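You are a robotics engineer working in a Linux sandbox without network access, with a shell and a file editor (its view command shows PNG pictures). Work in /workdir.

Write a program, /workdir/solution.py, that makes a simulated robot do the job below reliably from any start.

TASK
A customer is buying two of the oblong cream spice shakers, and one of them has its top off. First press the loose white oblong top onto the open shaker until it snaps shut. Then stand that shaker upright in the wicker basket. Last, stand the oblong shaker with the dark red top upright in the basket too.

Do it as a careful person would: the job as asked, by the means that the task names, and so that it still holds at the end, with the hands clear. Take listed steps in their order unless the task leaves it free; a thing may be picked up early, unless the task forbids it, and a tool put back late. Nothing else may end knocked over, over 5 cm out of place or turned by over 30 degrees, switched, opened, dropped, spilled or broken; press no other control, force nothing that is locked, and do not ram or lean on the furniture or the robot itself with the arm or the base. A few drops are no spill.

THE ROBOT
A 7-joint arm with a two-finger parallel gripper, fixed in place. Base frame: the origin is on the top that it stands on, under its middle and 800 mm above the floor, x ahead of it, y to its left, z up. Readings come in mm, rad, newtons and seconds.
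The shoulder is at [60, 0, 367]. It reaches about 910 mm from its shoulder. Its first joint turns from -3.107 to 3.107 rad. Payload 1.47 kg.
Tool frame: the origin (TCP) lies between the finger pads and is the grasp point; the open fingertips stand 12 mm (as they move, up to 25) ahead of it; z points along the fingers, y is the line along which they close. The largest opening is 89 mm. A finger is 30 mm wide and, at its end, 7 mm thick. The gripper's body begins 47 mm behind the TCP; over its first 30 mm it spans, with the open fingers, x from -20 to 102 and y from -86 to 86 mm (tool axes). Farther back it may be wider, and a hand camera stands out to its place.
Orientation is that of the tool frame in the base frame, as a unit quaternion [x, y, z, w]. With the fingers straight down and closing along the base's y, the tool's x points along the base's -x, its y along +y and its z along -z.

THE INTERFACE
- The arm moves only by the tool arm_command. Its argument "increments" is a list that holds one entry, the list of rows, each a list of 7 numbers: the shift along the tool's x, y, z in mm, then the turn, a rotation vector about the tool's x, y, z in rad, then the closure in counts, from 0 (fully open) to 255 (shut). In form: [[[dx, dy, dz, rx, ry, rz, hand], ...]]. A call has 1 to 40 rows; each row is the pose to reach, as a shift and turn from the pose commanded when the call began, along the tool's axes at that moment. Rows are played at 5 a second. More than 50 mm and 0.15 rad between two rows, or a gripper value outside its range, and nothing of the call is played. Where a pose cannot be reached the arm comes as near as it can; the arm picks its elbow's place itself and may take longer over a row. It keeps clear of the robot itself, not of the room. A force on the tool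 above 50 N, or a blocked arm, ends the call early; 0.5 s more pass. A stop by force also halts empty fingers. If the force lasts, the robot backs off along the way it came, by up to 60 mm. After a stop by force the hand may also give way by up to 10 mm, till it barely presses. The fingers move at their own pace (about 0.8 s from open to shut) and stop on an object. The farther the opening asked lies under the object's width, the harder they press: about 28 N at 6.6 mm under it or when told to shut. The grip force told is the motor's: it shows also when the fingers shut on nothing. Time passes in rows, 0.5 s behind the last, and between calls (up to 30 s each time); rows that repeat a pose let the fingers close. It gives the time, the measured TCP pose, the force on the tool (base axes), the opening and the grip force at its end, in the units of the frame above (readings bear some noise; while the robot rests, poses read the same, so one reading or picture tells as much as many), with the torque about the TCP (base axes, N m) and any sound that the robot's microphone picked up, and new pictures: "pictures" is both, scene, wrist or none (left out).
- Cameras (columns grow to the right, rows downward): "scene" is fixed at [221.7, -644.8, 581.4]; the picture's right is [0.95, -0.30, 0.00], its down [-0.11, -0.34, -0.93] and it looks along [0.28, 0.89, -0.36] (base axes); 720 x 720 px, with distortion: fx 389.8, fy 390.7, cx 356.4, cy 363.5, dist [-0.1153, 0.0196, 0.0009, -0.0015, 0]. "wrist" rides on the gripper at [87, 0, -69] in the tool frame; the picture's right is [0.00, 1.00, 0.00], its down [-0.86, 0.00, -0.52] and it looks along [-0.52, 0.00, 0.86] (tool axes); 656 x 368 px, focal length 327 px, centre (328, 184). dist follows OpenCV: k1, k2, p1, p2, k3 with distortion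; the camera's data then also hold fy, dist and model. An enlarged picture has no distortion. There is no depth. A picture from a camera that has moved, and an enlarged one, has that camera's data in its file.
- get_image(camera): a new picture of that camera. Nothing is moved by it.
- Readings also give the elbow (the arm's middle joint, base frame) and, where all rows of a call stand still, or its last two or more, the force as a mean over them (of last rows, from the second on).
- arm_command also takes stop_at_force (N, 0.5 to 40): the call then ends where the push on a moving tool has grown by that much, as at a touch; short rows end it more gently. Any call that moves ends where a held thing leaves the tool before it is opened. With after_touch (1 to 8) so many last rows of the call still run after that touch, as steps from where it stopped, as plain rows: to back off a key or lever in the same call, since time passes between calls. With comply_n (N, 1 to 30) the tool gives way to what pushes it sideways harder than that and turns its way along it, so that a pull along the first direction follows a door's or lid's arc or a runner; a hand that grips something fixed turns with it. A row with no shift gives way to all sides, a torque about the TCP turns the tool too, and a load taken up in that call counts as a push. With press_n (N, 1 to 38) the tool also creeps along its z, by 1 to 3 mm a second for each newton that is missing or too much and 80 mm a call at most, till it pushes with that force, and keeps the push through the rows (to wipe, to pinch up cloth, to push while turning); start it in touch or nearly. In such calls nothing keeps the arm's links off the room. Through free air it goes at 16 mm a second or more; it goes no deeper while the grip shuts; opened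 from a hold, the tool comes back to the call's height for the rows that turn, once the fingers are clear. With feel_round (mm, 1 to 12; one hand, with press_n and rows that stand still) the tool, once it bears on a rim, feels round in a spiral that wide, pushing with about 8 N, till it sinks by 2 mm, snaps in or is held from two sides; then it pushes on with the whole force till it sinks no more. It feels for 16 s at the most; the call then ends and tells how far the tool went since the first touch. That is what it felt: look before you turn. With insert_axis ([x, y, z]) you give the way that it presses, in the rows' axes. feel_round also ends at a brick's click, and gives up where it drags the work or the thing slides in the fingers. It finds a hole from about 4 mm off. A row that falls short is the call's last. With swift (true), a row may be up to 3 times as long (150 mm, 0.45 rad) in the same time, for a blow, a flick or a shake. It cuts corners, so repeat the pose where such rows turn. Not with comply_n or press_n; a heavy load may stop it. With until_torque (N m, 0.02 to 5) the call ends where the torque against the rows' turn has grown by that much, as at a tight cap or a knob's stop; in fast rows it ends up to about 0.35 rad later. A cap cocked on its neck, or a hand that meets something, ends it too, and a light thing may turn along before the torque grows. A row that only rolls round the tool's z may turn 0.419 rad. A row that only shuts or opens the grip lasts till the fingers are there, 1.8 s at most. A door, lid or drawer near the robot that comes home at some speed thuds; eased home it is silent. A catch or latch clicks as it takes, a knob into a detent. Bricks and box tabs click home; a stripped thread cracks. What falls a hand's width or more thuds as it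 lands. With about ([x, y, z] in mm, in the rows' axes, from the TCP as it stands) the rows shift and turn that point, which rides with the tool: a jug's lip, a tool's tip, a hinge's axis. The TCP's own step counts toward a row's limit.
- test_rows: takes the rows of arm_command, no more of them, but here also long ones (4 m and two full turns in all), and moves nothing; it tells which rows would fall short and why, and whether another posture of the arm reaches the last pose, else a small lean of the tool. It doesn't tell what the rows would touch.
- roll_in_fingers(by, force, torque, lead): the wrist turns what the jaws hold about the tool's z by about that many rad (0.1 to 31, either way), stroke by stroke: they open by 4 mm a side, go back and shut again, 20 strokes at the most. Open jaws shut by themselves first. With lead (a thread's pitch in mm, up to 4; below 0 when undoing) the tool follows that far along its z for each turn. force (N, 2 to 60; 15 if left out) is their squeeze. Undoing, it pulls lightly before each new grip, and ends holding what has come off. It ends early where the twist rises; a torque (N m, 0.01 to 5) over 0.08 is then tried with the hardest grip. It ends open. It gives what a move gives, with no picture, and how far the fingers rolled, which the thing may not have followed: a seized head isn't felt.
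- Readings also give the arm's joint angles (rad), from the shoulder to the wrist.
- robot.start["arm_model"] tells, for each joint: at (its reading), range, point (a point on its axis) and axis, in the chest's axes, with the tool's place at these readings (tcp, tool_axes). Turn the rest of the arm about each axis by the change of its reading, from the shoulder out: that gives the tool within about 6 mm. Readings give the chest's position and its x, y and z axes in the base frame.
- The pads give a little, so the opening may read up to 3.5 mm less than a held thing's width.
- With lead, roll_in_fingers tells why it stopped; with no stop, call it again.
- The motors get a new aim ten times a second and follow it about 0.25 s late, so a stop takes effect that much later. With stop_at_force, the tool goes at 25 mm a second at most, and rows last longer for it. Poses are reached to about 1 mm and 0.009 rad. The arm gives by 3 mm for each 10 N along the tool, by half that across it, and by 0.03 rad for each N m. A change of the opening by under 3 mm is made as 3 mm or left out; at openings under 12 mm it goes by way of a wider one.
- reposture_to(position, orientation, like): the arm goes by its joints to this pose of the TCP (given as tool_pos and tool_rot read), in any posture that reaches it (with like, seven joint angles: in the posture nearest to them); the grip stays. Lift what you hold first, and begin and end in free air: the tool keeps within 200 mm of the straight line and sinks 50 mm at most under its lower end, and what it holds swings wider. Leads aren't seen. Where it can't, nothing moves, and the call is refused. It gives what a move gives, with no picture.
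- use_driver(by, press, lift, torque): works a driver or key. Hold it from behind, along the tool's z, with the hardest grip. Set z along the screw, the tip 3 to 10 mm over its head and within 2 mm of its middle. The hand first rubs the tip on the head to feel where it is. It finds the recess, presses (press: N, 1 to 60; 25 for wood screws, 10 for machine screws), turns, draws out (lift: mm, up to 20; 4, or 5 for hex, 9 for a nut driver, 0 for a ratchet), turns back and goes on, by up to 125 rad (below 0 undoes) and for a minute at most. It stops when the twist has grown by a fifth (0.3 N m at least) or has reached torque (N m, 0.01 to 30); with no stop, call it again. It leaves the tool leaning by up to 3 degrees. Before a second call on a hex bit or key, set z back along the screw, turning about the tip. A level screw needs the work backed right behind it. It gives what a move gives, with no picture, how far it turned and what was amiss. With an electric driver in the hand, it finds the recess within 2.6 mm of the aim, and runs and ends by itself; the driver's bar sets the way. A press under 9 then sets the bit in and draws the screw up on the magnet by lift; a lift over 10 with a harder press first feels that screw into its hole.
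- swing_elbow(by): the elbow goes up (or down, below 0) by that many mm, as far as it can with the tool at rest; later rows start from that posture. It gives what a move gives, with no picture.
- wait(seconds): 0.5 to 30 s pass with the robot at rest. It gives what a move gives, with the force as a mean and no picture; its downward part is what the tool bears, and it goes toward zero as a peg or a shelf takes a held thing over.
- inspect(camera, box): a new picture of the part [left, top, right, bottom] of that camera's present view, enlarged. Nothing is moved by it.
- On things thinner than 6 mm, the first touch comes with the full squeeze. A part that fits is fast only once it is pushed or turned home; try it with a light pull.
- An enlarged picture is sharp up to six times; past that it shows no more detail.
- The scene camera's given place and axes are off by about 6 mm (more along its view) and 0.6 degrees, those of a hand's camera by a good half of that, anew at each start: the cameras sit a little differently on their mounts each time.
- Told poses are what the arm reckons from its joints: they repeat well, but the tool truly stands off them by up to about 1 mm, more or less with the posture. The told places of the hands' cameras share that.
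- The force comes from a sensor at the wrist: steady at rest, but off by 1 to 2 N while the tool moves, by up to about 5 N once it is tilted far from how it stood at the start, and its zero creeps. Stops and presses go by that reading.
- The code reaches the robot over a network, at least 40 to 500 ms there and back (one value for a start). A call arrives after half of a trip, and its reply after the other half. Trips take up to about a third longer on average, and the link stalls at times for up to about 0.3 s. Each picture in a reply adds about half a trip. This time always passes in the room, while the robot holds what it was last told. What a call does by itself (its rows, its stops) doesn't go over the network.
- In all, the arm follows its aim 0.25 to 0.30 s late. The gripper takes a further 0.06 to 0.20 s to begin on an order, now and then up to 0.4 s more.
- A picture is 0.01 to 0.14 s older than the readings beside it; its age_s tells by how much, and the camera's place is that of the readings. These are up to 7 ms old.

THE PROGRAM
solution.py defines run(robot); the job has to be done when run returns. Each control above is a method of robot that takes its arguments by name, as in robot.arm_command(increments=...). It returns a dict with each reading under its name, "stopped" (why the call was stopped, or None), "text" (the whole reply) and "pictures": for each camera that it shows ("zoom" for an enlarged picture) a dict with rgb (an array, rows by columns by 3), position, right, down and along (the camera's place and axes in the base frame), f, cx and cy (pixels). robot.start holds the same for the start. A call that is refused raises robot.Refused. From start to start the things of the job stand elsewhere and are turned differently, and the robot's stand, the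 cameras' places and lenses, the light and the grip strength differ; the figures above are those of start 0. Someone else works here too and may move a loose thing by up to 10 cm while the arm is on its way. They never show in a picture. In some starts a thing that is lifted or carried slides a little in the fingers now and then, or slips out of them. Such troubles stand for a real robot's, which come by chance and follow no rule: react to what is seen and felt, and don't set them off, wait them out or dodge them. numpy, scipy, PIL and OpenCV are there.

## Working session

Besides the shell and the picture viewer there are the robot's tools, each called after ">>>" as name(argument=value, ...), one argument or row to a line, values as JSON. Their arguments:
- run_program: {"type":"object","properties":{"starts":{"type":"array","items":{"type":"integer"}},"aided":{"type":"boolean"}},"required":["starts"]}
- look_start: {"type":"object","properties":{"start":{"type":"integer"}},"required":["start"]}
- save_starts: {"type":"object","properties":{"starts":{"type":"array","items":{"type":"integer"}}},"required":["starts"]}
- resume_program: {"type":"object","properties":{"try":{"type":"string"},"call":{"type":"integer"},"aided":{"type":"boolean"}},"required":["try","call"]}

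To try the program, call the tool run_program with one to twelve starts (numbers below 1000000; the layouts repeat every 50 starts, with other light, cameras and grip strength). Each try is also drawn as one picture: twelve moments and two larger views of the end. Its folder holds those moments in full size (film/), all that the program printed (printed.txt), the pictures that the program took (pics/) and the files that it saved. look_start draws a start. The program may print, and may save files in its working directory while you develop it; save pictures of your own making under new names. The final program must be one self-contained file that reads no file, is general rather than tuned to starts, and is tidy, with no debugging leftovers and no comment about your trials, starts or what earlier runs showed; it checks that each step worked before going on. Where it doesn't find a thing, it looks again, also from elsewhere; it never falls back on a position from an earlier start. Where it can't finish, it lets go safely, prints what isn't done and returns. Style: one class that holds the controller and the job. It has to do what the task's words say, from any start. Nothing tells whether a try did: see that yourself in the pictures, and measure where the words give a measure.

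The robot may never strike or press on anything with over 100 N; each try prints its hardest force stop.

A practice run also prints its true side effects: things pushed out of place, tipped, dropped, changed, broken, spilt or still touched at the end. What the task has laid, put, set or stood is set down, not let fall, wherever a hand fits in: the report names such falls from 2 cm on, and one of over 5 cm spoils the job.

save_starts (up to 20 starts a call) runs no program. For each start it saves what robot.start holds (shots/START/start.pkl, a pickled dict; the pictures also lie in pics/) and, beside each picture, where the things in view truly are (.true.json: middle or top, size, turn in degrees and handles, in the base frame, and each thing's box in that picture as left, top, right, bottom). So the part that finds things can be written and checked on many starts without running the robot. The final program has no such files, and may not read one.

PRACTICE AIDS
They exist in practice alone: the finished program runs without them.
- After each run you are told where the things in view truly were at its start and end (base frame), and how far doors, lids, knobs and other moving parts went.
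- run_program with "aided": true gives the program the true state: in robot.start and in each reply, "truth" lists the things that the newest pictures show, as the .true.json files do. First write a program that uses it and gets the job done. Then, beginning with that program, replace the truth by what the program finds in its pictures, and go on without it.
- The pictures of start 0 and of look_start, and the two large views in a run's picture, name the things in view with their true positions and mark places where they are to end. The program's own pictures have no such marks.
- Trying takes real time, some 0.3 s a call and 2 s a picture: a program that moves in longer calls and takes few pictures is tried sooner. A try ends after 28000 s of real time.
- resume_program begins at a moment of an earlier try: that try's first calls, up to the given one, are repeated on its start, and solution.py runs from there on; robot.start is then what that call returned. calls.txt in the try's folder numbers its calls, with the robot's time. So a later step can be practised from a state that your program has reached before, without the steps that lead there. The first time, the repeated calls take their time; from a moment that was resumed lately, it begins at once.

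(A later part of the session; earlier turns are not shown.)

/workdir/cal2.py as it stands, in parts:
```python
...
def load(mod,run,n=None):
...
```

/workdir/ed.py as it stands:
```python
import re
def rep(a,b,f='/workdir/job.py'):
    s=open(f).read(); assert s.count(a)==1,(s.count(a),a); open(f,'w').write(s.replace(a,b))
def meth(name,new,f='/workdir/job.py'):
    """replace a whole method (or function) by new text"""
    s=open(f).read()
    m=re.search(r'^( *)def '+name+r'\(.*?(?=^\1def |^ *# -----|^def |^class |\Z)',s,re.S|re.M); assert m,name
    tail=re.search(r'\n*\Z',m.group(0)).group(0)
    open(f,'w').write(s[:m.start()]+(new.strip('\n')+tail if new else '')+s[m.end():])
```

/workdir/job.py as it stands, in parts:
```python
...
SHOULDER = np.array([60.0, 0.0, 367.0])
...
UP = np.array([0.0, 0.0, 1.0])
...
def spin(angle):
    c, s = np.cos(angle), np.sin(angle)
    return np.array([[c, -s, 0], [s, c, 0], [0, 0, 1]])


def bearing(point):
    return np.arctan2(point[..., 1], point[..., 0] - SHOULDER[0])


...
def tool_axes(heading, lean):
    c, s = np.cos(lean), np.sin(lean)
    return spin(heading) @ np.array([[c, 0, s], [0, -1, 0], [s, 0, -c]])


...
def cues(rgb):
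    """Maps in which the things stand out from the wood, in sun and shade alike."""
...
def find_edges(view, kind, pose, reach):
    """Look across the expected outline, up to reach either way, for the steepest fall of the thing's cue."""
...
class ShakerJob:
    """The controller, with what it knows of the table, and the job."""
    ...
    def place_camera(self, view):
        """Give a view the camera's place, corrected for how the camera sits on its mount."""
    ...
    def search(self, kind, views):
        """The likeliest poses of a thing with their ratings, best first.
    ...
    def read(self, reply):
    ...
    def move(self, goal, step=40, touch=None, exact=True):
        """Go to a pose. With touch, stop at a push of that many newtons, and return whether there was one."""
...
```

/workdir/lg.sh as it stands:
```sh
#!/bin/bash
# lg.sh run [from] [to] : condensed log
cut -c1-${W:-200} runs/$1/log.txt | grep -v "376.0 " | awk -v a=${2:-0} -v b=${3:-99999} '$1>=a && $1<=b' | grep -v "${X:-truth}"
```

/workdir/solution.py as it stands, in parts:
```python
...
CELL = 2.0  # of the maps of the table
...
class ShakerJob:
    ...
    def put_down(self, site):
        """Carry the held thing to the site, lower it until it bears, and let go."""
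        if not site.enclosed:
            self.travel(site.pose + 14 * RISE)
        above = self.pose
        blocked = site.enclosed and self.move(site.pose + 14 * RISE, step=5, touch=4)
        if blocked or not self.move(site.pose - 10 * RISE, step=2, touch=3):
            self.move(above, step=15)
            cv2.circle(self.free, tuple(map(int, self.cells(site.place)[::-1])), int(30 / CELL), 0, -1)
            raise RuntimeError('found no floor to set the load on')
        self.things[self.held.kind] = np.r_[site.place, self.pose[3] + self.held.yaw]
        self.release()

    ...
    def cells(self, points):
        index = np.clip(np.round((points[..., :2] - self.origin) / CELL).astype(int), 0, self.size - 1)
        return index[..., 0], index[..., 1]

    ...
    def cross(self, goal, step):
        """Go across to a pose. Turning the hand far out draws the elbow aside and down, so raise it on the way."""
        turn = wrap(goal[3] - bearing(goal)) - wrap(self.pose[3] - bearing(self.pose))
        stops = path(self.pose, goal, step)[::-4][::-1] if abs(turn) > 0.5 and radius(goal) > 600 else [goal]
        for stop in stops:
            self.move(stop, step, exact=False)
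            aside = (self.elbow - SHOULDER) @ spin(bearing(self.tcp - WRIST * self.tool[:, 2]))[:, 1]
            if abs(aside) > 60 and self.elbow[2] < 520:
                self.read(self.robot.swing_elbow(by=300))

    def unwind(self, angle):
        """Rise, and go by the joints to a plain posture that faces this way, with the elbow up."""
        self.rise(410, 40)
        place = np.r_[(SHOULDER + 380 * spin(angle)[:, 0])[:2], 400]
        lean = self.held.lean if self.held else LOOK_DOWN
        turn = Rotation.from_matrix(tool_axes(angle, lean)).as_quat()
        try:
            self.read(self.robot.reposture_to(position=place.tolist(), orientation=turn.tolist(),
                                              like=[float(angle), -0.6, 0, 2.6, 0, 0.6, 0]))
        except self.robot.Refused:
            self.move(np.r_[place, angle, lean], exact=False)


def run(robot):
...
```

>>> resume_program(
  try="runs/038_start272",
  call=87,
)

```text
start 272: the program ran to its end; ended at 159 s after 7 calls; force stops 0; side effects: shaker is still touched; picture: runs/039_start272/film.png
truly, at the start (base frame, mm): paprika-labeled shaker middle [860.0, -107.0, 30.0], turned 26.0 degrees; wicker basket middle [580.0, -36.0, 41.0], turned -109.0 degrees; pepper-labeled shaker middle [270.0, 20.0, 30.0], turned -90.0 degrees; pepper-labeled shaker top middle [270.0, 20.0, 59.0], turned -90.0 degrees; pepper-labeled shaker flap middle [270.0, -4.0, 65.0], turned to -0.0 degrees (shut 0.0, open 120.0); coin middle [455.0, 160.0, 1.0], turned -20.0 degrees; spray bottle trigger middle [314.0, 386.0, 225.0], turned to -0.0 degrees (shut 0.0, open 20.0); coin middle [500.0, 160.0, 1.0], turned -90.0 degrees; sponge middle [360.0, 180.0, 16.0]; scale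 power switch middle [598.0, 164.0, 22.0], slid to 0.0 (shut 0.0, open 8.0); rubber stamp middle [460.0, 270.0, 39.0], turned 0.0 degrees; spray bottle middle [320.0, 350.0, 135.0], turned -80.0 degrees; marker cap middle [449.0, 339.0, 10.0], turned 8.0 degrees; kitchen scale tare button middle [720.0, 164.0, 19.0], slid to -0.0 (shut 0.0, open 2.0); kitchen scale middle [665.0, 250.0, 9.0], turned 0.0 degrees
truly, at the end (base frame, mm): paprika-labeled shaker middle [441.0, 31.0, 369.0], turned 4.0 degrees; wicker basket middle [580.0, -36.0, 41.0], turned -109.0 degrees; pepper-labeled shaker middle [270.0, 20.0, 30.0], turned -90.0 degrees; pepper-labeled shaker flap middle [270.0, -4.0, 65.0], turned to -0.0 degrees (shut 0.0, open 120.0); pepper-labeled shaker top middle [270.0, 20.0, 59.0], turned -90.0 degrees; spray bottle trigger middle [314.0, 386.0, 225.0], turned to -0.0 degrees (shut 0.0, open 20.0); sponge middle [360.0, 180.0, 16.0]; coin middle [455.0, 160.0, 1.0], turned -20.0 degrees; coin middle [500.0, 160.0, 1.0], turned -90.0 degrees; scale power switch middle [598.0, 164.0, 22.0], slid to 0.0 (shut 0.0, open 8.0); rubber stamp middle [460.0, 270.0, 39.0], turned 0.0 degrees
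truly, parts that move: pepper-labeled shaker flap turns from 0 (shut) to 120 (open) degrees: -0 at the start, -0 to -0 on the way, -0 at the end; spray bottle trigger turns from 0 (shut) to 20 (open) degrees: -0 at the start, -0 to -0 on the way, -0 at the end; scale power switch slides from 0 (shut) to 8 (open) mm: 0 at the start, 0 to 0 on the way, 0 at the end; kitchen scale tare button slides from 0 (shut) to 2 (open) mm: -0 at the start, -0 to -0 on the way, -0 at the end; paprika-labeled shaker flap turns from 0 (shut) to 120 (open) degrees: -0 at the start, -0 to -0 on the way, -0 at the end; salt-labeled shaker flap turns from 0 (shut) to 120 (open) degrees: -0 at the start, -0 to -0 on the way, -0 at the end; cash box key turns from 0 (shut) to 90 (open) degrees: 0 at the start, 0 to 0 on the way, 0 at the end; dial turns from 0 (shut) to 355 (open) degrees: 0 at the start, 0 to 0 on the way, 0 at the end
start [ 7.736e+02  5.630e+01  3.315e+02 -5.100e-01  8.800e-01] [0.134, 1.162, 0.81, 0.55, 1.616, -1.169, -1.943] [336.   75.7 450. ] 38.4
moved in [4.383e+02 3.000e+01 3.994e+02 8.000e-02 8.800e-01] [0.429, -0.586, -0.11, 2.482, 2.559, -0.435, -2.475] [-44.9 -55.1 640. ] 38.4
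refused 380 0.8769326561279991 400 it found no way there; nothing moved
refused 380 0.545 400 it found no way there; nothing moved
swung [4.389e+02 3.020e+01 3.996e+02 8.000e-02 8.800e-01] [0.431, -0.581, -0.11, 2.477, 2.559, -0.438, -2.475] [-44.1 -54.1 641.2] 38.4
refused 380 0.8769326561279991 400 it found no way there; nothing moved
refused 500 0.8769326561279991 550 it found no way there; nothing moved
refused 380 0 400 it found no way there; nothing moved
```

```bash
cd /workdir && ls runs | tail -3 && grep -h "REFUSED" runs/*/log.txt | cut -c12-100 | sed 's/^ *//' | sort | uniq -c; grep -l "REFUSED" runs/*/log.txt; grep -h "reposture_to" runs/*/log.txt | grep -v REFUSED | awk '{print $NF}' | sort -n | uniq -c | head
```

```text
038_start282
038_start285
039_start272
      9 REFUSED arm_command row 1 steps farther than a row can; nothing moved
     30 REFUSED reposture_to it found no way there; nothing moved
runs/014_start3/log.txt
runs/015_start13/log.txt
runs/018_start61/log.txt
runs/022_start87/log.txt
runs/023_start87/log.txt
runs/033_start230/log.txt
runs/038_start272/log.txt
      3 88.3
      2 88.4
     28 88.7
     99 88.8
     19 88.9
     14 89.0
```

```bash
cd /workdir && for r in 014_start3 015_start13 018_start61 022_start87 033_start230; do echo $r; grep -B4 -m1 "REFUSED reposture" runs/$r/log.txt | cut -c1-200; done
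cat > probe.py <<'EOF'

def run(robot):
    job = ShakerJob(robot)
    job.closure = 255 * (1 - 27 / 89)
    lean = job.pose[4]
    np.set_printoptions(suppress=True)
    def show(t): print(t, job.pose.round(2), job.joints, job.elbow, job.width)
    show('start')
    angle = bearing(job.tcp)
    def rep(r, lean, like=True, z=400):
        place = np.r_[(SHOULDER + r * spin(angle)[:, 0])[:2], z]
        turn = Rotation.from_matrix(tool_axes(angle, lean)).as_quat()
        try:
            kw = dict(like=[float(angle), -0.6, 0, 2.6, 0, 0.6, 0] if like is True else like) if like else {}
            job.read(robot.reposture_to(position=place.tolist(), orientation=turn.tolist(), **kw))
            show('reposture ok %s' % ((r, lean, z, like),)); return True
        except robot.Refused as e:
            print('refused', r, lean, z, like, e); return False
    place = np.r_[(SHOULDER + 380 * spin(angle)[:, 0])[:2], 400]
    job.move(np.r_[place, angle, lean], exact=False); show('moved in')
    rep(380, lean, z=300)
    rep(480, lean, z=300)
    rep(380, lean, like=False)
    rep(380, lean, like=list(job.joints))
    job.move(np.r_[place, angle, 1.25], exact=False); show('leaned')
    rep(380, 1.25); rep(380, lean)
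    job.move(np.r_[place, angle, 0.3], exact=False); show('upright')
    rep(380, 0.3); rep(380, lean)
    job.move(np.r_[place + 150 * UP, angle, lean], exact=False); show('high')
    rep(380, lean)
EOF
cat job.py probe.py > solution.py
```

```text
014_start3
 115  181.3     fit basket [504.8 -42.7 0.00 0.38] -> [504.6 -42.7 0.00 0.38] 22.1deg q=0.84
 115  181.3   locate red
 115  181.3     travel [328.8 25.2 154.5 0.09 1.00]
 117  184.7       reposture [328.8 25.2 295.1 0.09 1.00]
 118  184.7         REFUSED reposture_to it found no way there; nothing moved
015_start13
  53   98.5        = choose_site {place=[387.9 -111.3 0.00], pose=[387.6 -110.9 21.7 0.00 0.35], cost=2.63, enclosed=False} 
  53   98.5       put_down {place=[387.9 -111.3 0.00], pose=[387.6 -110.9 21.7 0.00 0.35], cost=2.63, enclosed=False}
  53   98.5         travel [387.6 -110.9 35.7 0.00 0.35]
  56  109.8           reposture [387.6 -110.9 230.0 0.00 0.35]
  57  109.8             REFUSED reposture_to it found no way there; nothing moved
018_start61
 156  270.7     *  {'stop_at_force': 3} tcp [551.9, 4.6, 77.3] F [-0.4, -0.6, 1.1] w 47.4 stopped in row 10: the force on the tool changed by as much as was asked; the commanded po
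 160  276.7   locate basket
 160  276.7     travel [506.6 -34.2 295.9 -0.08 0.55]
 160  276.7       unwind 0.01
 162  278.8         REFUSED reposture_to it found no way there; nothing moved
022_start87
033_start230
  44  147.7   travel [423.2 -633.2 376.0 -1.05 0.55]
  45  149.6    q [1.46 -0.71 -2.21 1.37 -0.78 0.82 0.41]
  46  150.7   travel [184.1 719.4 376.0 1.40 0.55]
  46  150.7     unwind -1.05
  48  151.7       REFUSED reposture_to it found no way there; nothing moved
```

>>> resume_program(
  try="runs/038_start272",
  call=87,
)

```text
start 272: the program ran to its end; ended at 171 s after 13 calls; force stops 0; side effects: shaker is still touched; picture: runs/040_start272/film.png
truly, at the start (base frame, mm): paprika-labeled shaker middle [860.0, -107.0, 30.0], turned 26.0 degrees; wicker basket middle [580.0, -36.0, 41.0], turned -109.0 degrees; pepper-labeled shaker middle [270.0, 20.0, 30.0], turned -90.0 degrees; pepper-labeled shaker top middle [270.0, 20.0, 59.0], turned -90.0 degrees; pepper-labeled shaker flap middle [270.0, -4.0, 65.0], turned to -0.0 degrees (shut 0.0, open 120.0); coin middle [455.0, 160.0, 1.0], turned -20.0 degrees; spray bottle trigger middle [314.0, 386.0, 225.0], turned to -0.0 degrees (shut 0.0, open 20.0); coin middle [500.0, 160.0, 1.0], turned -90.0 degrees; sponge middle [360.0, 180.0, 16.0]; scale power switch middle [598.0, 164.0, 22.0], slid to 0.0 (shut 0.0, open 8.0); rubber stamp middle [460.0, 270.0, 39.0], turned 0.0 degrees; spray bottle middle [320.0, 350.0, 135.0], turned -80.0 degrees; marker cap middle [449.0, 339.0, 10.0], turned 8.0 degrees; kitchen scale tare button middle [720.0, 164.0, 19.0], slid to -0.0 (shut 0.0, open 2.0); kitchen scale middle [665.0, 250.0, 9.0], turned 0.0 degrees
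truly, at the end (base frame, mm): paprika-labeled shaker middle [441.0, 30.0, 369.0], turned 5.0 degrees; wicker basket middle [580.0, -36.0, 41.0], turned -109.0 degrees; pepper-labeled shaker middle [270.0, 20.0, 30.0], turned -90.0 degrees; pepper-labeled shaker flap middle [270.0, -4.0, 65.0], turned to -0.0 degrees (shut 0.0, open 120.0); pepper-labeled shaker top middle [270.0, 20.0, 59.0], turned -90.0 degrees; spray bottle trigger middle [314.0, 386.0, 225.0], turned to -0.0 degrees (shut 0.0, open 20.0); sponge middle [360.0, 180.0, 16.0]; coin middle [455.0, 160.0, 1.0], turned -20.0 degrees; coin middle [500.0, 160.0, 1.0], turned -90.0 degrees; scale power switch middle [598.0, 164.0, 22.0], slid to 0.0 (shut 0.0, open 8.0); rubber stamp middle [460.0, 270.0, 39.0], turned 0.0 degrees
truly, parts that move: pepper-labeled shaker flap turns from 0 (shut) to 120 (open) degrees: -0 at the start, -0 to -0 on the way, -0 at the end; spray bottle trigger turns from 0 (shut) to 20 (open) degrees: -0 at the start, -0 to -0 on the way, -0 at the end; scale power switch slides from 0 (shut) to 8 (open) mm: 0 at the start, 0 to 0 on the way, 0 at the end; kitchen scale tare button slides from 0 (shut) to 2 (open) mm: -0 at the start, -0 to -0 on the way, -0 at the end; salt-labeled shaker flap turns from 0 (shut) to 120 (open) degrees: -0 at the start, -0 to -0 on the way, -0 at the end; paprika-labeled shaker flap turns from 0 (shut) to 120 (open) degrees: -0 at the start, -0 to -0 on the way, -0 at the end; dial turns from 0 (shut) to 355 (open) degrees: 0 at the start, 0 to 0 on the way, 0 at the end
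start [773.6   56.3  331.5   -0.51   0.88] [0.134, 1.162, 0.81, 0.55, 1.616, -1.169, -1.943] [336.   75.7 450. ] 38.4
moved in [438.3   30.   399.4    0.08   0.88] [0.429, -0.586, -0.11, 2.482, 2.559, -0.435, -2.475] [-44.9 -55.1 640. ] 38.4
refused 380 0.8769326561279991 300 True it found no way there; nothing moved
refused 480 0.8769326561279991 300 True it found no way there; nothing moved
reposture ok (380, np.float64(0.8769326561279991), 400, False) [439.    30.4  400.2    0.08   0.88] [0.48, -0.586, -0.126, 2.489, 2.48, -0.454, -2.396] [-43.1 -61.1 640.2] 38.4
reposture ok (380, np.float64(0.8769326561279991), 400, [0.48, -0.586, -0.126, 2.489, 2.48, -0.454, -2.396]) [438.9   29.6  400.1    0.08   0.88] [0.527, -0.595, -0.148, 2.501, 2.417, -0.468, -2.328] [-41.  -68.1 638.8] 38.4
leaned [438.7   29.8  400.1    0.08   1.25] [-0.199, -0.895, 0.473, 2.84, 2.517, 0.147, -2.166] [-131.    63.   587.1] 38.4
refused 380 1.25 400 True it found no way there; nothing moved
reposture ok (380, np.float64(0.8769326561279991), 400, True) [438.8   30.1  400.2    0.08   0.88] [0.0, -0.906, 0.138, 2.948, 0.309, 0.225, -0.216] [-138.9    6.9  589.1] 38.4
upright [438.3   29.4  400.     0.07   0.3 ] [-0.155, -0.593, 0.192, 2.452, 0.15, 0.976, -0.119] [-58.   29.1 639.1] 38.4
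reposture ok (380, 0.3, 400, True) [439.1   29.5  400.     0.07   0.3 ] [0.08, -0.576, -0.002, 2.45, -0.002, 0.965, 0.005] [-54.9  -9.1 640.8] 38.4
reposture ok (380, np.float64(0.8769326561279991), 400, True) [438.6   29.9  400.1    0.08   0.88] [0.003, -0.908, 0.131, 2.951, 0.295, 0.222, -0.209] [-139.1    6.   589. ] 38.4
high [438.7   29.5  549.9    0.08   0.88] [-0.089, -0.935, 0.117, 2.531, 0.213, 0.672, -0.157] [-144.1   23.8  583.2] 38.4
reposture ok (380, np.float64(0.8769326561279991), 400, True) [439.2   29.7  400.2    0.08   0.88] [0.01, -0.904, 0.122, 2.951, 0.284, 0.213, -0.201] [-138.     5.1  588.9] 38.4
```

```bash
cd /workdir && python3 - <<'EOF'
import pickle,glob,numpy as np
for run in sorted(glob.glob('runs/0[23]*_start*')):
    qs=[]
    for f in sorted(glob.glob(run+'/v*.pkl')):
        try: d=pickle.load(open(f,'rb'))
        except Exception as e: continue
        if 'q' in d: qs.append((int(f[-7:-4]),*d['q']))
    if qs:
        qs=np.array(qs); i=qs[:,6].argmin()
        if qs[i,6]<0.15: print(run, qs[i].round(2))
EOF
grep -c SHORT runs/03[0-8]*/log.txt | grep -v ":0"; ls runs/038_start272 | head -20
```

```text
runs/020_start100 [57.   -0.44  1.29  0.76  1.33  0.25 -0.   -1.24]
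runs/020_start101 [ 1.29e+02  5.00e-02  1.70e-01 -5.40e-01  2.71e+00 -4.70e-01 -2.90e-01
  4.10e-01]
runs/020_start102 [116.     0.94   0.39  -1.22   2.63  -1.14  -0.48   1.09]
runs/020_start60 [ 2.60e+01  6.00e-02  4.50e-01 -2.00e-02  2.25e+00 -2.00e-02 -1.10e-01
  3.00e-02]
runs/020_start64 [269.     0.89   0.29  -1.1    2.66  -0.98  -0.39   0.92]
runs/020_start83 [ 2.60e+01  8.00e-02  4.40e-01 -1.00e-02  2.26e+00 -1.00e-02 -1.00e-01
  1.00e-02]
runs/020_start84 [115.     0.73   0.3   -1.08   2.64  -1.01  -0.39   0.94]
runs/020_start85 [160.    -0.91   0.32   1.14   2.65   1.04  -0.41  -0.97]
runs/020_start86 [ 1.41e+02  2.00e-02  1.20e-01 -3.00e-02  2.77e+00 -2.00e-02 -3.00e-01
  2.00e-02]
runs/020_start87 [ 2.60e+01  0.00e+00  4.50e-01 -0.00e+00  2.24e+00 -1.00e-02 -1.00e-01
  1.00e-02]
runs/020_start88 [121.    -0.82   0.2    0.91   2.71   0.74  -0.33  -0.66]
runs/020_start89 [ 9.00e+01 -4.00e-02  4.00e-01 -4.00e-02  2.33e+00 -1.10e-01 -1.40e-01
  1.00e-01]
runs/021_start102 [ 4.80e+01 -1.00e-01  5.60e-01 -1.00e-02  2.06e+00  9.00e-02 -2.00e-02
 -7.00e-02]
runs/021_start73 [ 9.70e+01 -2.00e-02  5.10e-01 -0.00e+00  2.14e+00  2.00e-02 -5.00e-02
 -1.00e-02]
runs/021_start75 [ 2.60e+01 -4.00e-02  6.20e-01 -1.00e-02  1.94e+00  1.00e-02  4.00e-02
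 -1.00e-02]
runs/021_start81 [ 1.16e+02  0.00e+00  1.20e-01 -2.00e-02  2.77e+00 -5.00e-02 -3.00e-01
  4.00e-02]
runs/021_start84 [ 9.30e+01 -1.00e-01  6.00e-01 -5.00e-02  1.97e+00  2.20e-01  2.00e-02
 -1.80e-01]
runs/021_start87 [ 2.51e+02 -1.00e-02  4.30e-01  0.00e+00  2.27e+00 -5.00e-02 -1.10e-01
  4.00e-02]
runs/021_start88 [117.    -0.86   0.22   0.97   2.7    0.84  -0.35  -0.74]
runs/021_start89 [ 1.03e+02 -4.00e-02  4.00e-01 -3.00e-02  2.34e+00 -1.10e-01 -1.40e-01
  1.00e-01]
runs/022_start87 [ 4.50e+01 -1.30e-01  4.60e-01  2.00e-02  2.22e+00  1.40e-01 -9.00e-02
 -1.20e-01]
runs/023_start87 [ 2.50e+01  1.20e-01  4.70e-01 -1.00e-02  2.22e+00 -1.00e-01 -9.00e-02
  8.00e-02]
runs/024_start87 [ 2.40e+01 -1.80e-01  4.30e-01  1.00e-02  2.28e+00  1.40e-01 -1.10e-01
 -1.20e-01]
runs/025_start64 [ 5.90e+02  8.50e-01  2.60e-01 -1.06e+00  2.66e+00 -9.80e-01 -3.70e-01
  9.00e-01]
runs/026_start64 [201.     0.82   0.25  -1.02   2.69  -0.87  -0.37   0.79]
runs/027_start105 [ 1.30e+02 -5.00e-02  5.00e-01 -2.00e-02  2.15e+00  3.90e-01 -6.00e-02
 -3.20e-01]
runs/028_start103 [ 1.25e+02 -2.10e-01  1.30e-01  1.90e-01  2.75e+00  1.30e-01 -2.90e-01
 -1.00e-01]
runs/028_start104 [ 1.35e+02  1.30e-01  1.10e-01 -1.50e-01  2.77e+00 -7.00e-02 -2.90e-01
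  6.00e-02]
runs/028_start106 [ 1.65e+02  2.17e+00 -1.10e-01 -2.39e+00  2.64e+00 -7.50e-01  2.00e-02
  5.90e-01]
runs/028_start107 [166.    -0.57   0.24   0.41   2.58   0.63  -0.25  -0.56]
runs/028_start108 [ 2.70e+01 -1.10e-01  4.30e-01 -0.00e+00  2.28e+00  2.00e-02 -1.20e-01
 -1.00e-02]
runs/028_start109 [ 1.76e+02  4.00e-02  1.20e-01 -5.00e-02  2.77e+00 -4.00e-02 -2.90e-01
  4.00e-02]
runs/028_start110 [26.    0.04  0.45  0.    2.25 -0.   -0.11  0.  ]
runs/028_start111 [ 2.13e+02  5.70e-01  1.90e-01 -7.00e-01  2.69e+00 -6.00e-01 -3.00e-01
  5.30e-01]
runs/028_start112 [ 1.63e+02 -1.03e+00 -1.70e-01  8.40e-01  2.84e+00 -1.12e+00 -1.60e-01
  1.10e+00]
runs/028_start113 [ 1.35e+02 -1.20e-01  2.70e-01  1.80e-01  2.52e+00  3.50e-01 -2.10e-01
 -3.10e-01]
runs/028_start114 [ 1.47e+02  8.00e-02  1.20e-01 -1.00e-01  2.77e+00 -8.00e-02 -2.90e-01
  6.00e-02]
runs/028_start115 [ 1.42e+02  1.70e-01  1.10e-01 -4.80e-01  2.63e+00  5.20e-01  0.00e+00
 -4.00e-01]
runs/030_start157 [203.    -0.62   0.25   0.48   2.56   0.76  -0.26  -0.67]
runs/030_start165 [ 1.12e+02 -1.60e-01  7.30e-01 -2.00e-02  1.73e+00  4.00e-02  1.30e-01
 -3.00e-02]
runs/030_start168 [ 4.6e+01 -1.1e-01  5.8e-01 -3.0e-02  2.0e+00  2.1e-01  2.0e-02 -1.8e-01]
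runs/032_start165 [30.   -0.64  1.37  0.78  1.31 -0.25 -0.08 -0.78]
runs/033_start207 [168.    -0.47   0.22   0.25   2.6    0.38  -0.24  -0.33]
runs/033_start215 [ 7.2e+01 -1.4e-01  5.3e-01 -2.0e-02  2.1e+00  1.8e-01 -3.0e-02 -1.5e-01]
runs/033_start218 [ 1.65e+02  5.50e-01  1.00e-01 -4.80e-01  2.64e+00  5.30e-01  0.00e+00
 -4.10e-01]
runs/033_start228 [139.    -0.62   0.28   0.75   2.55   1.    -0.3   -0.91]
runs/033_start229 [ 1.38e+02  5.10e-01  6.00e-02 -4.10e-01  2.69e+00  4.20e-01 -3.00e-02
 -3.30e-01]
runs/033_start231 [ 1.20e+02  1.20e-01  1.20e-01 -1.50e-01  2.76e+00 -1.00e-01 -2.90e-01
  8.00e-02]
runs/033_start232 [ 7.30e+01 -3.00e-02  6.00e-01 -2.00e-02  1.97e+00  8.00e-02  4.00e-02
 -6.00e-02]
runs/033_start233 [ 2.60e+01  8.00e-02  4.40e-01 -1.00e-02  2.27e+00 -4.00e-02 -1.20e-01
  4.00e-02]
runs/033_start234 [142.     0.5    0.2   -0.8    2.7   -0.68  -0.31   0.61]
runs/033_start235 [ 1.68e+02  3.00e-02  1.20e-01 -3.00e-02  2.77e+00 -1.00e-02 -3.00e-01
  1.00e-02]
runs/033_start236 [ 1.33e+02  1.00e-02  1.20e-01 -0.00e+00  2.77e+00  0.00e+00 -2.90e-01
  0.00e+00]
runs/036_start228 [ 1.39e+02 -6.00e-02  1.90e-01 -3.00e-02  2.66e+00 -5.00e-02 -2.60e-01
  5.00e-02]
runs/036_start230 [ 1.73e+02  5.20e-01  3.00e-02  5.00e-02  2.73e+00  6.00e-02 -3.00e-02
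 -6.00e-02]
runs/036_start237 [ 8.50e+01  1.00e-02  4.50e-01  1.00e-02  2.24e+00  1.50e-01 -1.00e-01
 -1.30e-01]
runs/036_start238 [117.    -0.86   0.22   0.96   2.7    0.81  -0.34  -0.74]
runs/036_start239 [ 9.90e+01 -4.00e-02  4.00e-01 -5.00e-02  2.34e+00 -1.80e-01 -1.40e-01
  1.70e-01]
runs/036_start256 [ 4.50e+01 -4.00e-02  5.00e-01 -1.00e-02  2.14e+00  1.20e-01 -5.00e-02
 -1.00e-01]
runs/036_start272 [253.    -0.69   0.28   0.75   2.54   1.03  -0.3   -0.93]
runs/036_start280 [ 1.78e+02  5.40e-01  3.00e-02  2.00e-02  2.73e+00  3.00e-02 -3.00e-02
 -3.00e-02]
runs/038_start257 [29.   -0.21  1.13  0.06  1.39  0.07 -0.25 -0.12]
runs/038_start263 [186.     0.63   0.2   -0.83   2.69  -0.72  -0.32   0.64]
runs/038_start265 [ 6.5e+01 -1.4e-01  5.2e-01 -2.0e-02  2.1e+00  2.4e-01 -3.0e-02 -2.1e-01]
runs/038_start268 [ 1.56e+02  2.26e+00 -1.30e-01 -2.44e+00  2.61e+00 -8.00e-01  2.00e-02
  6.40e-01]
runs/038_start279 [ 1.62e+02  5.90e-01  7.00e-02 -5.00e-01  2.68e+00  4.20e-01 -1.00e-02
 -3.30e-01]
runs/038_start282 [ 2.21e+02  5.80e-01  6.00e-02 -5.10e-01  2.68e+00  5.20e-01 -2.00e-02
 -4.10e-01]
runs/038_start285 [ 1.51e+02  7.00e-02  1.20e-01 -8.00e-02  2.77e+00 -3.00e-02 -3.00e-01
  3.00e-02]
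runs/038_start263/log.txt:1
runs/038_start265/log.txt:1
runs/038_start268/log.txt:2
runs/038_start272/log.txt:25
runs/038_start279/log.txt:2
runs/038_start282/log.txt:3
runs/038_start285/log.txt:4
calls.txt
film
film.png
log.txt
pics
printed.txt
solution.py
state21.pkl
state60.pkl
v005.pkl
v007.pkl
v009.pkl
v011.pkl
v013.pkl
v015.pkl
v017.pkl
v019.pkl
v021.pkl
v024.pkl
v026.pkl
```

```bash
cd /workdir && python3 - <<'EOF'
from ed import *
rep("""            if abs(aside) > 60 and self.elbow[2] < 520:
                self.read(self.robot.swing_elbow(by=300))""","""            if abs(aside) > 100 and self.elbow[2] < 400:
                self.read(self.robot.swing_elbow(by=80))""")
rep("""        try:
            self.read(self.robot.reposture_to(position=place.tolist(), orientation=turn.tolist(),
                                              like=[float(angle), -0.6, 0, 2.6, 0, 0.6, 0]))
        except self.robot.Refused:
            self.move(np.r_[place, angle, lean], exact=False)
""","""        for extra_lean in (0, 0.4, 0):
            try:
                self.read(self.robot.reposture_to(position=place.tolist(), orientation=turn.tolist(),
                                                  like=[float(angle), -0.6, 0, 2.6, 0, 0.6, 0]))
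                return
            except self.robot.Refused:  # There may be a way from the place itself, or with a straighter wrist.
                self.move(np.r_[place, angle, lean + extra_lean], exact=False)
""")
rep('''        """Carry the held thing to the site, lower it until it bears, and let go."""
        if not site.enclosed:''','''        """Carry the held thing to the site, lower it until it bears, and let go. No site is tried twice."""
        cv2.circle(self.free, tuple(map(int, self.cells(site.place)[::-1])), int(30 / CELL), 0, -1)
        if not site.enclosed:''')
rep('''            self.move(above, step=15)
            cv2.circle(self.free, tuple(map(int, self.cells(site.place)[::-1])), int(30 / CELL), 0, -1)
''','''            self.move(above, step=15)
''')
EOF
W=220 ./lg.sh 038_start263 19 92; echo 'def run(robot): pass' > solution.py
```

```text
  21   32.1  things {'basket': '[564.3 -8.3 0.00 0.14]', 'red': '[269.2 19.2 0.00 1.57]', 'open': '[801.8 155.7 0.00 1.01]', 'top': '[839.3 19.7 0.00 1.57]'} {shift=[-0.90 -3.00 -2.10], turn=[-0.01 0.00 0.00], zoom=1.00,
  21   32.1 close_shaker
  21   32.1   locate top
  21   32.1     travel [800.6 18.8 160.9 0.03 0.55]
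  24   45.8     fit top [839.3 19.7 0.00 1.57] -> [839.3 20.1 0.00 1.57] 89.9deg q=0.97
  24   45.8   locate open
  24   45.8     travel [764.0 147.7 160.9 0.21 0.55]
  26   49.9     fit open [801.8 155.7 0.00 1.01] -> [802.2 156.0 0.00 1.01] 57.7deg q=1.00
  26   49.9   shaker_may_stay
  26   49.9    = shaker_may_stay False 
  26   49.9   bring_near open
  26   49.9     pick open
  26   49.9       travel [789.6 136.2 133.4 1.01 0.31]
  30   55.2       fit open [802.2 156.0 0.00 1.01] -> [801.9 156.3 0.00 1.01] 57.8deg q=0.99
  33   59.3       fit open [801.9 156.3 0.00 1.01] -> [802.2 156.7 0.00 1.01] 57.7deg q=0.99
  34   61.3       *  {'stop_at_force': 6} tcp [801.4, 155.7, 61.4] F [0.4, 0.3, -0.1] w 62.9 
  35   63.1      = pick {kind=open, pose=[801.7 155.2 61.9 1.01 0.31], lean=0.31, width=39.20, yaw=0, opening=63.20, offset=[-18.2 0.42 59.6], square=False, cost=0.47} 
  35   63.1     choose_site {kind=open, pose=[801.7 155.2 61.9 1.01 0.31], lean=0.31, width=39.20, yaw=0, opening=63.20, offset=[-18.2 0.42 59.6], square=False, cost=0.47}
  35   63.1      = choose_site {place=[756.0 79.4 0.00], pose=[755.4 79.1 62.3 1.05 0.31], cost=2.33, enclosed=False} cpu 12.8
  35   63.1     put_down {place=[756.0 79.4 0.00], pose=[755.4 79.1 62.3 1.05 0.31], cost=2.33, enclosed=False}
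  35   63.1       travel [755.4 79.1 76.3 1.05 0.31]
  38   81.0       *  {'stop_at_force': 3} tcp [756.5, 78.9, 62.4] F [0.2, -0.2, 0.7] w 38.3 stopped in row 11: the force on the tool changed by as much as was asked; the commanded po
  42   86.4     locate open
  42   86.4       travel [717.6 75.0 160.9 0.11 0.55]
  47   91.9       fit open [756.0 79.4 0.00 1.05] -> [756.2 80.0 0.00 1.05] 60.0deg q=0.99
  47   91.9   take_top
  47   91.9     bring_near top
  47   91.9       pick top
  47   91.9         travel [813.6 20.1 92.2 -0.00 0.35]
  50   95.4         fit top [839.3 20.1 0.00 1.57] -> [839.5 19.9 0.00 1.57] 90.0deg q=0.98
  52   98.0         fit top [839.5 19.9 0.00 1.57] -> [839.9 20.0 0.00 1.57] 89.9deg q=0.98
  53  100.1         *  {'stop_at_force': 6} tcp [837.8, 20.3, 26.8] F [0.8, 0.0, 0.0] w 88.8 
  53  100.1         feel_table
  54  102.2           *  {'stop_at_force': 3} tcp [838.0, 20.1, 16.0] F [0.6, -0.2, 0.5] w 88.8 stopped in row 8: the force on the tool changed by as much as was asked; the commanded pos
  55  103.0          = feel_table True 
  55  103.0          table_height -0.48
  57  105.4        = pick {kind=top, pose=[839.3 20.1 21.8 -0.00 0.35], lean=0.35, width=78, yaw=1.57, opening=89.00, offset=[-7.5 -0.29 20.8], square=False, cost=0.77} 
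  57  105.4       choose_site {kind=top, pose=[839.3 20.1 21.8 -0.00 0.35], lean=0.35, width=78, yaw=1.57, opening=89.00, offset=[-7.5 -0.29 20.8], square=False, cost=0.77}
  57  105.4        = choose_site {place=[740.0 -96.6 0.00], pose=[740.3 -96.7 22.1 1.57 0.35], cost=1.14, enclosed=False} cpu 1.3
  57  105.4       put_down {place=[740.0 -96.6 0.00], pose=[740.3 -96.7 22.1 1.57 0.35], cost=1.14, enclosed=False}
  57  105.4         travel [740.3 -96.7 36.1 1.57 0.35]
  64  117.1         *  {'stop_at_force': 3} tcp [740.4, -97.0, 21.9] F [0.3, 0.2, 0.5] w 78.0 stopped in row 10: the force on the tool changed by as much as was asked; the commanded po
  67  121.3       locate top
  67  121.3         travel [701.8 -91.2 160.9 -0.14 0.55]
  73  129.2         fit top [740.0 -96.6 0.00 3.14] -> [740.2 -97.3 0.00 3.14] 179.9deg q=0.96
  73  129.2     pick top
  73  129.2       travel [740.2 -97.3 99.6 -0.00 0.00]
  76  133.5       fit top [740.2 -97.3 0.00 3.14] -> [740.2 -98.0 0.00 3.14] 179.8deg q=0.97
  79  137.5       fit top [740.2 -98.0 0.00 3.14] -> [740.4 -98.0 0.00 3.14] 179.8deg q=0.97
  80  139.2       *  {'stop_at_force': 6} tcp [740.1, -97.9, 29.9] F [0.1, 0.3, -0.1] w 70.7 
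  80  139.2       feel_table
  81  141.5         *  {'stop_at_force': 3} tcp [740.0, -97.8, 18.0] F [0.1, -0.2, 0.3] w 70.7 stopped in row 9: the force on the tool changed by as much as was asked; the commanded pos
  82  142.3        = feel_table True 
  82  142.3        table_height -0.37
  84  144.7      = pick {kind=top, pose=[740.2 -97.3 24.6 -0.00 0.00], lean=0.00, width=47.00, yaw=0, opening=71.00, offset=[-0.44 -0.39 24.3], square=True, cost=-1.99} 
  84  144.7   seat_top
  84  144.7     aim_top
  84  144.7       travel [733.8 40.4 161.3 1.05 0.00]
  89  151.0       fit open [756.2 80.0 0.00 1.05] -> [755.9 79.6 0.00 1.05] 60.0deg q=0.99
  89  151.0       fit top [734.2 41.0 137.1 1.04] -> [733.4 39.9 137.1 1.05] 59.9deg q=0.97
  89  151.0      = aim_top [756.3 80.0 76.3 1.05 0.00] 
```

>>> resume_program(
  try="runs/038_start263",
  call=55,
)

```text
start 263: the program ran to its end; ended at 103 s after 0 calls; force stops 0; side effects: none; picture: runs/041_start263/film.png
truly, at the start (base frame, mm): paprika-labeled shaker middle [803.0, 156.0, 30.0], turned -122.0 degrees; wicker basket middle [568.0, -7.0, 41.0], turned 9.0 degrees; pepper-labeled shaker middle [270.0, 20.0, 30.0], turned -90.0 degrees; pepper-labeled shaker flap middle [270.0, -4.0, 65.0], turned to -0.0 degrees (shut 0.0, open 120.0); pepper-labeled shaker top middle [270.0, 20.0, 59.0], turned -90.0 degrees; coin middle [455.0, 160.0, 1.0], turned -20.0 degrees; sponge middle [360.0, 180.0, 16.0]; coin middle [500.0, 160.0, 1.0], turned -90.0 degrees; scale power switch middle [598.0, 164.0, 22.0], slid to 0.0 (shut 0.0, open 8.0); rubber stamp middle [460.0, 270.0, 39.0], turned 0.0 degrees; spray bottle trigger middle [314.0, 386.0, 225.0], turned to -0.0 degrees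 (shut 0.0, open 20.0)
truly, at the end (base frame, mm): paprika-labeled shaker middle [757.0, 80.0, 30.0], turned -120.0 degrees; wicker basket middle [624.0, -10.0, 41.0], turned 9.0 degrees; pepper-labeled shaker middle [270.0, 20.0, 30.0], turned -90.0 degrees; paprika-labeled shaker top middle [840.0, 20.0, 8.0], turned -90.0 degrees; paprika-labeled shaker flap middle [840.0, 1.0, 14.0], turned to -0.0 degrees (shut 0.0, open 120.0); salt-labeled shaker flap middle [916.0, 170.0, 65.0], turned to -0.0 degrees (shut 0.0, open 120.0); salt-labeled shaker middle [915.0, 190.0, 30.0], turned -86.0 degrees; kitchen scale tare button middle [720.0, 164.0, 19.0], slid to -0.0 (shut 0.0, open 2.0); salt-labeled shaker top middle [915.0, 190.0, 59.0], turned -86.0 degrees; kitchen scale middle [665.0, 250.0, 9.0], turned 0.0 degrees; serving bowl middle [1065.0, 210.0, 30.0], turned -90.0 degrees; custard bowl lid middle [960.0, 356.0, 6.0], turned 0.0 degrees; coin middle [500.0, 160.0, 1.0], turned -90.0 degrees; kitchen timer middle [820.0, 390.0, 17.0], turned 0.0 degrees; dial middle [820.0, 390.0, 48.0], turned to 0.0 degrees (shut 0.0, open 355.0); coin middle [455.0, 160.0, 1.0], turned -20.0 degrees
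truly, parts that move: pepper-labeled shaker flap turns from 0 (shut) to 120 (open) degrees: -0 at the start, -0 to -0 on the way, -0 at the end; scale power switch slides from 0 (shut) to 8 (open) mm: 0 at the start, 0 to 0 on the way, 0 at the end; spray bottle trigger turns from 0 (shut) to 20 (open) degrees: -0 at the start, -0 to -0 on the way, -0 at the end; paprika-labeled shaker flap turns from 0 (shut) to 120 (open) degrees: -0 at the start, -0 to -0 on the way, -0 at the end; salt-labeled shaker flap turns from 0 (shut) to 120 (open) degrees: -0 at the start, -0 to -0 on the way, -0 at the end; kitchen scale tare button slides from 0 (shut) to 2 (open) mm: -0 at the start, -0 to -0 on the way, -0 at the end; cash box key turns from 0 (shut) to 90 (open) degrees: 0 at the start, 0 to 0 on the way, 0 at the end; dial turns from 0 (shut) to 355 (open) degrees: 0 at the start, 0 to 0 on the way, 0 at the end
```

```bash
cd /workdir && python3 - <<'EOF'
import re,glob,numpy as np
n=0
for d in sorted(glob.glob('runs/0*_start*')):
    try: L=open(d+'/log.txt').read().splitlines()
    except: continue
    seq=[]
    for l in L:
        m=re.search(r"things \{'basket': '\[([-\d.]+) ([-\d.]+)",l)
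        if m: seq.append((l.split()[0],'s',float(m[1]),float(m[2])))
        m=re.search(r"fit basket .*-> \[([-\d.]+) ([-\d.]+).*q=([\d.]+)",l)
        if m and float(m[3])>0.5: seq.append((l.split()[0],'f',float(m[1]),float(m[2])))
    if len(seq)>1:
        n+=1
        for a,b in zip(seq,seq[1:]):
            if np.hypot(a[2]-b[2],a[3]-b[3])>12: print(d,a,b, round(np.hypot(a[2]-b[2],a[3]-b[3])))
print(n)
EOF
cat vw.py; python3 vw.py /tmp/a.png 3 560 038_start263:19,24,26,30,47,50,52,73,76
```

```text
runs/016_start24 ('138', 'f', 592.4, -47.7) ('154', 'f', 594.6, -35.8) 12
runs/016_start24 ('154', 'f', 594.6, -35.8) ('156', 'f', 591.9, -48.3) 13
runs/016_start24 ('156', 'f', 591.9, -48.3) ('156', 'f', 960.4, -222.3) 408
runs/016_start24 ('156', 'f', 960.4, -222.3) ('159', 'f', 594.6, -35.8) 411
runs/016_start24 ('159', 'f', 594.6, -35.8) ('161', 'f', 591.9, -48.3) 13
runs/016_start24 ('161', 'f', 591.9, -48.3) ('161', 'f', 960.1, -226.7) 409
runs/016_start24 ('161', 'f', 960.1, -226.7) ('164', 'f', 593.5, -47.5) 408
runs/020_start100 ('178', 'f', 457.8, -39.7) ('178', 'f', 303.6, 165.1) 256
runs/020_start100 ('178', 'f', 303.6, 165.1) ('189', 'f', 457.5, -37.7) 255
runs/033_start228 ('142', 'f', 531.5, -51.0) ('174', 'f', 583.2, -77.2) 58
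runs/038_start263 ('21', 's', 564.3, -8.3) ('120', 'f', 587.7, -17.2) 25
109
# vw.py out cols width run:call ...
import sys,pickle,cv2,numpy as np
out,cols,W=sys.argv[1],int(sys.argv[2]),int(sys.argv[3]); ims=[]
for a in sys.argv[4:]:
    r,cs=a.split(':')
    for c in cs.split(','):
        im=pickle.load(open(f'runs/{r}/v{int(c):03d}.pkl','rb'))['pic']['rgb'][...,::-1]
        im=cv2.resize(im,(W,W*368//656),interpolation=cv2.INTER_AREA if W<656 else cv2.INTER_CUBIC); cv2.putText(im,f'{r}:{c}',(3,14),0,.45,(0,255,255),1); ims.append(im)
while len(ims)%cols: ims.append(ims[0]*0)
cv2.imwrite(out,np.vstack([np.hstack(ims[i:i+cols]) for i in range(0,len(ims),cols)]))
```

View /tmp/a.png

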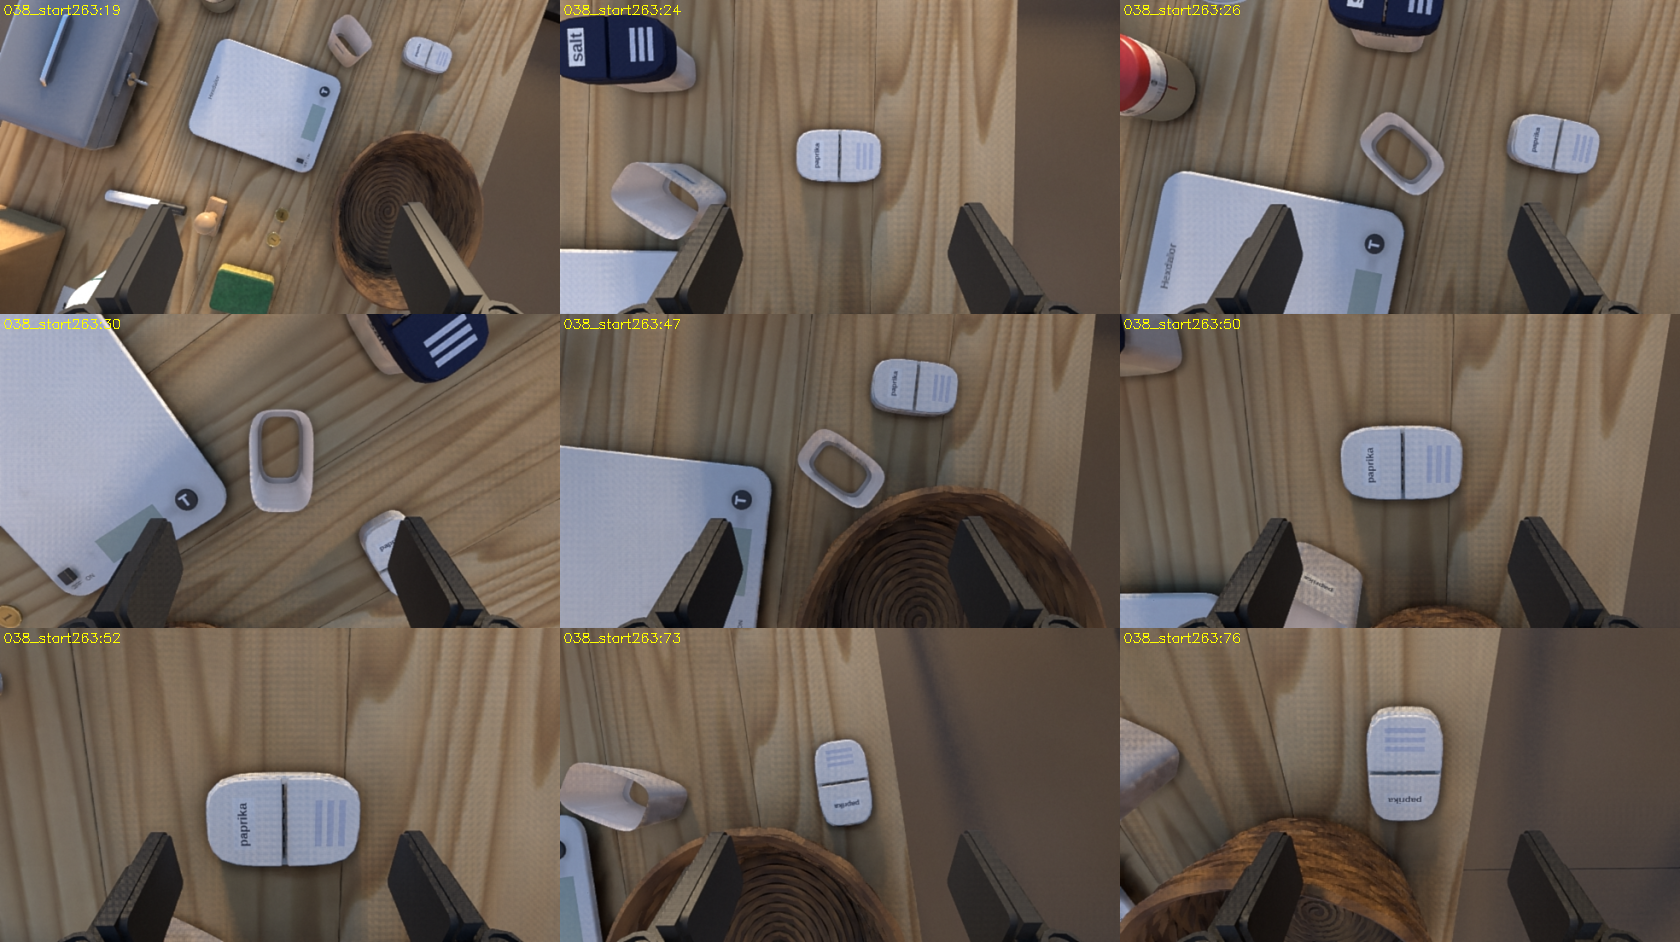

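```bash
cd /workdir && python3 - <<'EOF'
import pickle,glob,numpy as np, job as S
# where does the basket show in each view?
for c in (19,21,24,26,30,33,47,50,73,76,89):
    d=pickle.load(open(f'runs/038_start263/v{c:03d}.pkl','rb'))
    j=S.ShakerJob.__new__(S.ShakerJob); j.mount=pickle.load(open('runs/038_start263/state21.pkl','rb'))['mount']; j.table_height=d['th']
    v=S.Record(picture=d['pic'],tcp=d['p'],tool=d['R'],cues=S.cues(d['pic']['rgb'])); j.place_camera(v)
    out=[]
    for p in ([568,-7,0,.15],[624,-10,0,.15],[590,-17,0,0]):
        e=S.find_edges(v,'basket',np.array(p,float),5)
        out.append((round(e.seen.mean(),2),round(float(e.weight.sum()/max(e.seen.sum(),1)),2)))
    print(c,d['p'].round(),out)
EOF
```

```text
19 [557. 183. 376.] [(np.float64(1.0), 0.59), (np.float64(1.0), 0.15), (np.float64(1.0), 0.31)]
21 [746. 251. 376.] [(np.float64(0.31), 0.42), (np.float64(0.47), 0.21), (np.float64(0.38), 0.33)]
24 [801.  17. 162.] [(np.float64(0.0), 0.0), (np.float64(0.17), 0.13), (np.float64(0.0), 0.0)]
26 [764. 148. 161.] [(np.float64(0.0), 0.0), (np.float64(0.18), 0.12), (np.float64(0.0), 0.0)]
30 [790. 135. 133.] [(np.float64(0.0), 0.0), (np.float64(0.0), 0.0), (np.float64(0.0), 0.0)]
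33 [797. 148.  90.] [(np.float64(0.0), 0.0), (np.float64(0.0), 0.0), (np.float64(0.0), 0.0)]
47 [718.  75. 161.] [(np.float64(0.24), 0.54), (np.float64(0.4), 0.75), (np.float64(0.31), 0.49)]
50 [813.  20.  92.] [(np.float64(0.0), 0.0), (np.float64(0.0), 0.0), (np.float64(0.0), 0.0)]
73 [702. -91. 161.] [(np.float64(0.28), 0.59), (np.float64(0.44), 0.29), (np.float64(0.35), 0.6)]
76 [740. -97.  99.] [(np.float64(0.19), 0.34), (np.float64(0.22), 0.49), (np.float64(0.25), 0.33)]
89 [734.  40. 161.] [(np.float64(0.58), 0.31), (np.float64(0.75), 0.32), (np.float64(0.67), 0.5)]
```

>>> resume_program(
  try="runs/038_start263",
  call=38,
)

```text
start 263: the program ran to its end; ended at 81 s after 0 calls; force stops 0; side effects: shaker is still touched; picture: runs/042_start263/film.png
truly, at the start (base frame, mm): paprika-labeled shaker middle [803.0, 156.0, 30.0], turned -122.0 degrees; wicker basket middle [568.0, -7.0, 41.0], turned 9.0 degrees; pepper-labeled shaker middle [270.0, 20.0, 30.0], turned -90.0 degrees; pepper-labeled shaker flap middle [270.0, -4.0, 65.0], turned to -0.0 degrees (shut 0.0, open 120.0); pepper-labeled shaker top middle [270.0, 20.0, 59.0], turned -90.0 degrees; coin middle [455.0, 160.0, 1.0], turned -20.0 degrees; sponge middle [360.0, 180.0, 16.0]; coin middle [500.0, 160.0, 1.0], turned -90.0 degrees; scale power switch middle [598.0, 164.0, 22.0], slid to 0.0 (shut 0.0, open 8.0); rubber stamp middle [460.0, 270.0, 39.0], turned 0.0 degrees; spray bottle trigger middle [314.0, 386.0, 225.0], turned to -0.0 degrees (shut 0.0, open 20.0)
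truly, at the end (base frame, mm): paprika-labeled shaker middle [758.0, 79.0, 30.0], turned -120.0 degrees; wicker basket middle [568.0, -7.0, 41.0], turned 9.0 degrees; pepper-labeled shaker middle [270.0, 20.0, 30.0], turned -90.0 degrees; kitchen scale tare button middle [720.0, 164.0, 19.0], slid to -0.0 (shut 0.0, open 2.0); paprika-labeled shaker top middle [840.0, 20.0, 8.0], turned -90.0 degrees; paprika-labeled shaker flap middle [840.0, 1.0, 14.0], turned to -0.0 degrees (shut 0.0, open 120.0); salt-labeled shaker flap middle [916.0, 170.0, 65.0], turned to -0.0 degrees (shut 0.0, open 120.0); salt-labeled shaker middle [915.0, 190.0, 30.0], turned -86.0 degrees; salt-labeled shaker top middle [915.0, 190.0, 59.0], turned -86.0 degrees; kitchen scale middle [665.0, 250.0, 9.0], turned 0.0 degrees; coin middle [500.0, 160.0, 1.0], turned -90.0 degrees; dial middle [820.0, 390.0, 48.0], turned to 0.0 degrees (shut 0.0, open 355.0); coin middle [455.0, 160.0, 1.0], turned -20.0 degrees; kitchen timer middle [820.0, 390.0, 17.0], turned 0.0 degrees; serving bowl middle [1065.0, 210.0, 30.0], turned -90.0 degrees; custard bowl lid middle [960.0, 356.0, 6.0], turned 0.0 degrees
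truly, parts that move: pepper-labeled shaker flap turns from 0 (shut) to 120 (open) degrees: -0 at the start, -0 to -0 on the way, -0 at the end; scale power switch slides from 0 (shut) to 8 (open) mm: 0 at the start, 0 to 0 on the way, 0 at the end; spray bottle trigger turns from 0 (shut) to 20 (open) degrees: -0 at the start, -0 to -0 on the way, -0 at the end; paprika-labeled shaker flap turns from 0 (shut) to 120 (open) degrees: -0 at the start, -0 to -0 on the way, -0 at the end; salt-labeled shaker flap turns from 0 (shut) to 120 (open) degrees: -0 at the start, -0 to -0 on the way, -0 at the end; kitchen scale tare button slides from 0 (shut) to 2 (open) mm: -0 at the start, -0 to -0 on the way, -0 at the end; cash box key turns from 0 (shut) to 90 (open) degrees: 0 at the start, 0 to 0 on the way, 0 at the end; dial turns from 0 (shut) to 355 (open) degrees: 0 at the start, 0 to 0 on the way, 0 at the end
```

```bash
cd /workdir && cat solution.py && sed -n 36,48p runs/038_start263/calls.txt && grep -n "swing_elbow\|extra_lean\|No site" job.py
```

```text
def run(robot): pass
36 76.8 s arm_command
37 78.3 s arm_command
38 81.0 s arm_command
39 82.4 s arm_command
40 83.6 s arm_command
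41 84.8 s arm_command
42 86.4 s arm_command
43 87.2 s arm_command
44 88.0 s arm_command
45 89.4 s arm_command
46 91.0 s arm_command
47 91.9 s arm_command
48 93.4 s arm_command
512:        """Carry the held thing to the site, lower it until it bears, and let go. No site is tried twice."""
1062:                self.read(self.robot.swing_elbow(by=80))
1070:        for extra_lean in (0, 0.4, 0):
1076:                self.move(np.r_[place, angle, lean + extra_lean], exact=False)
```

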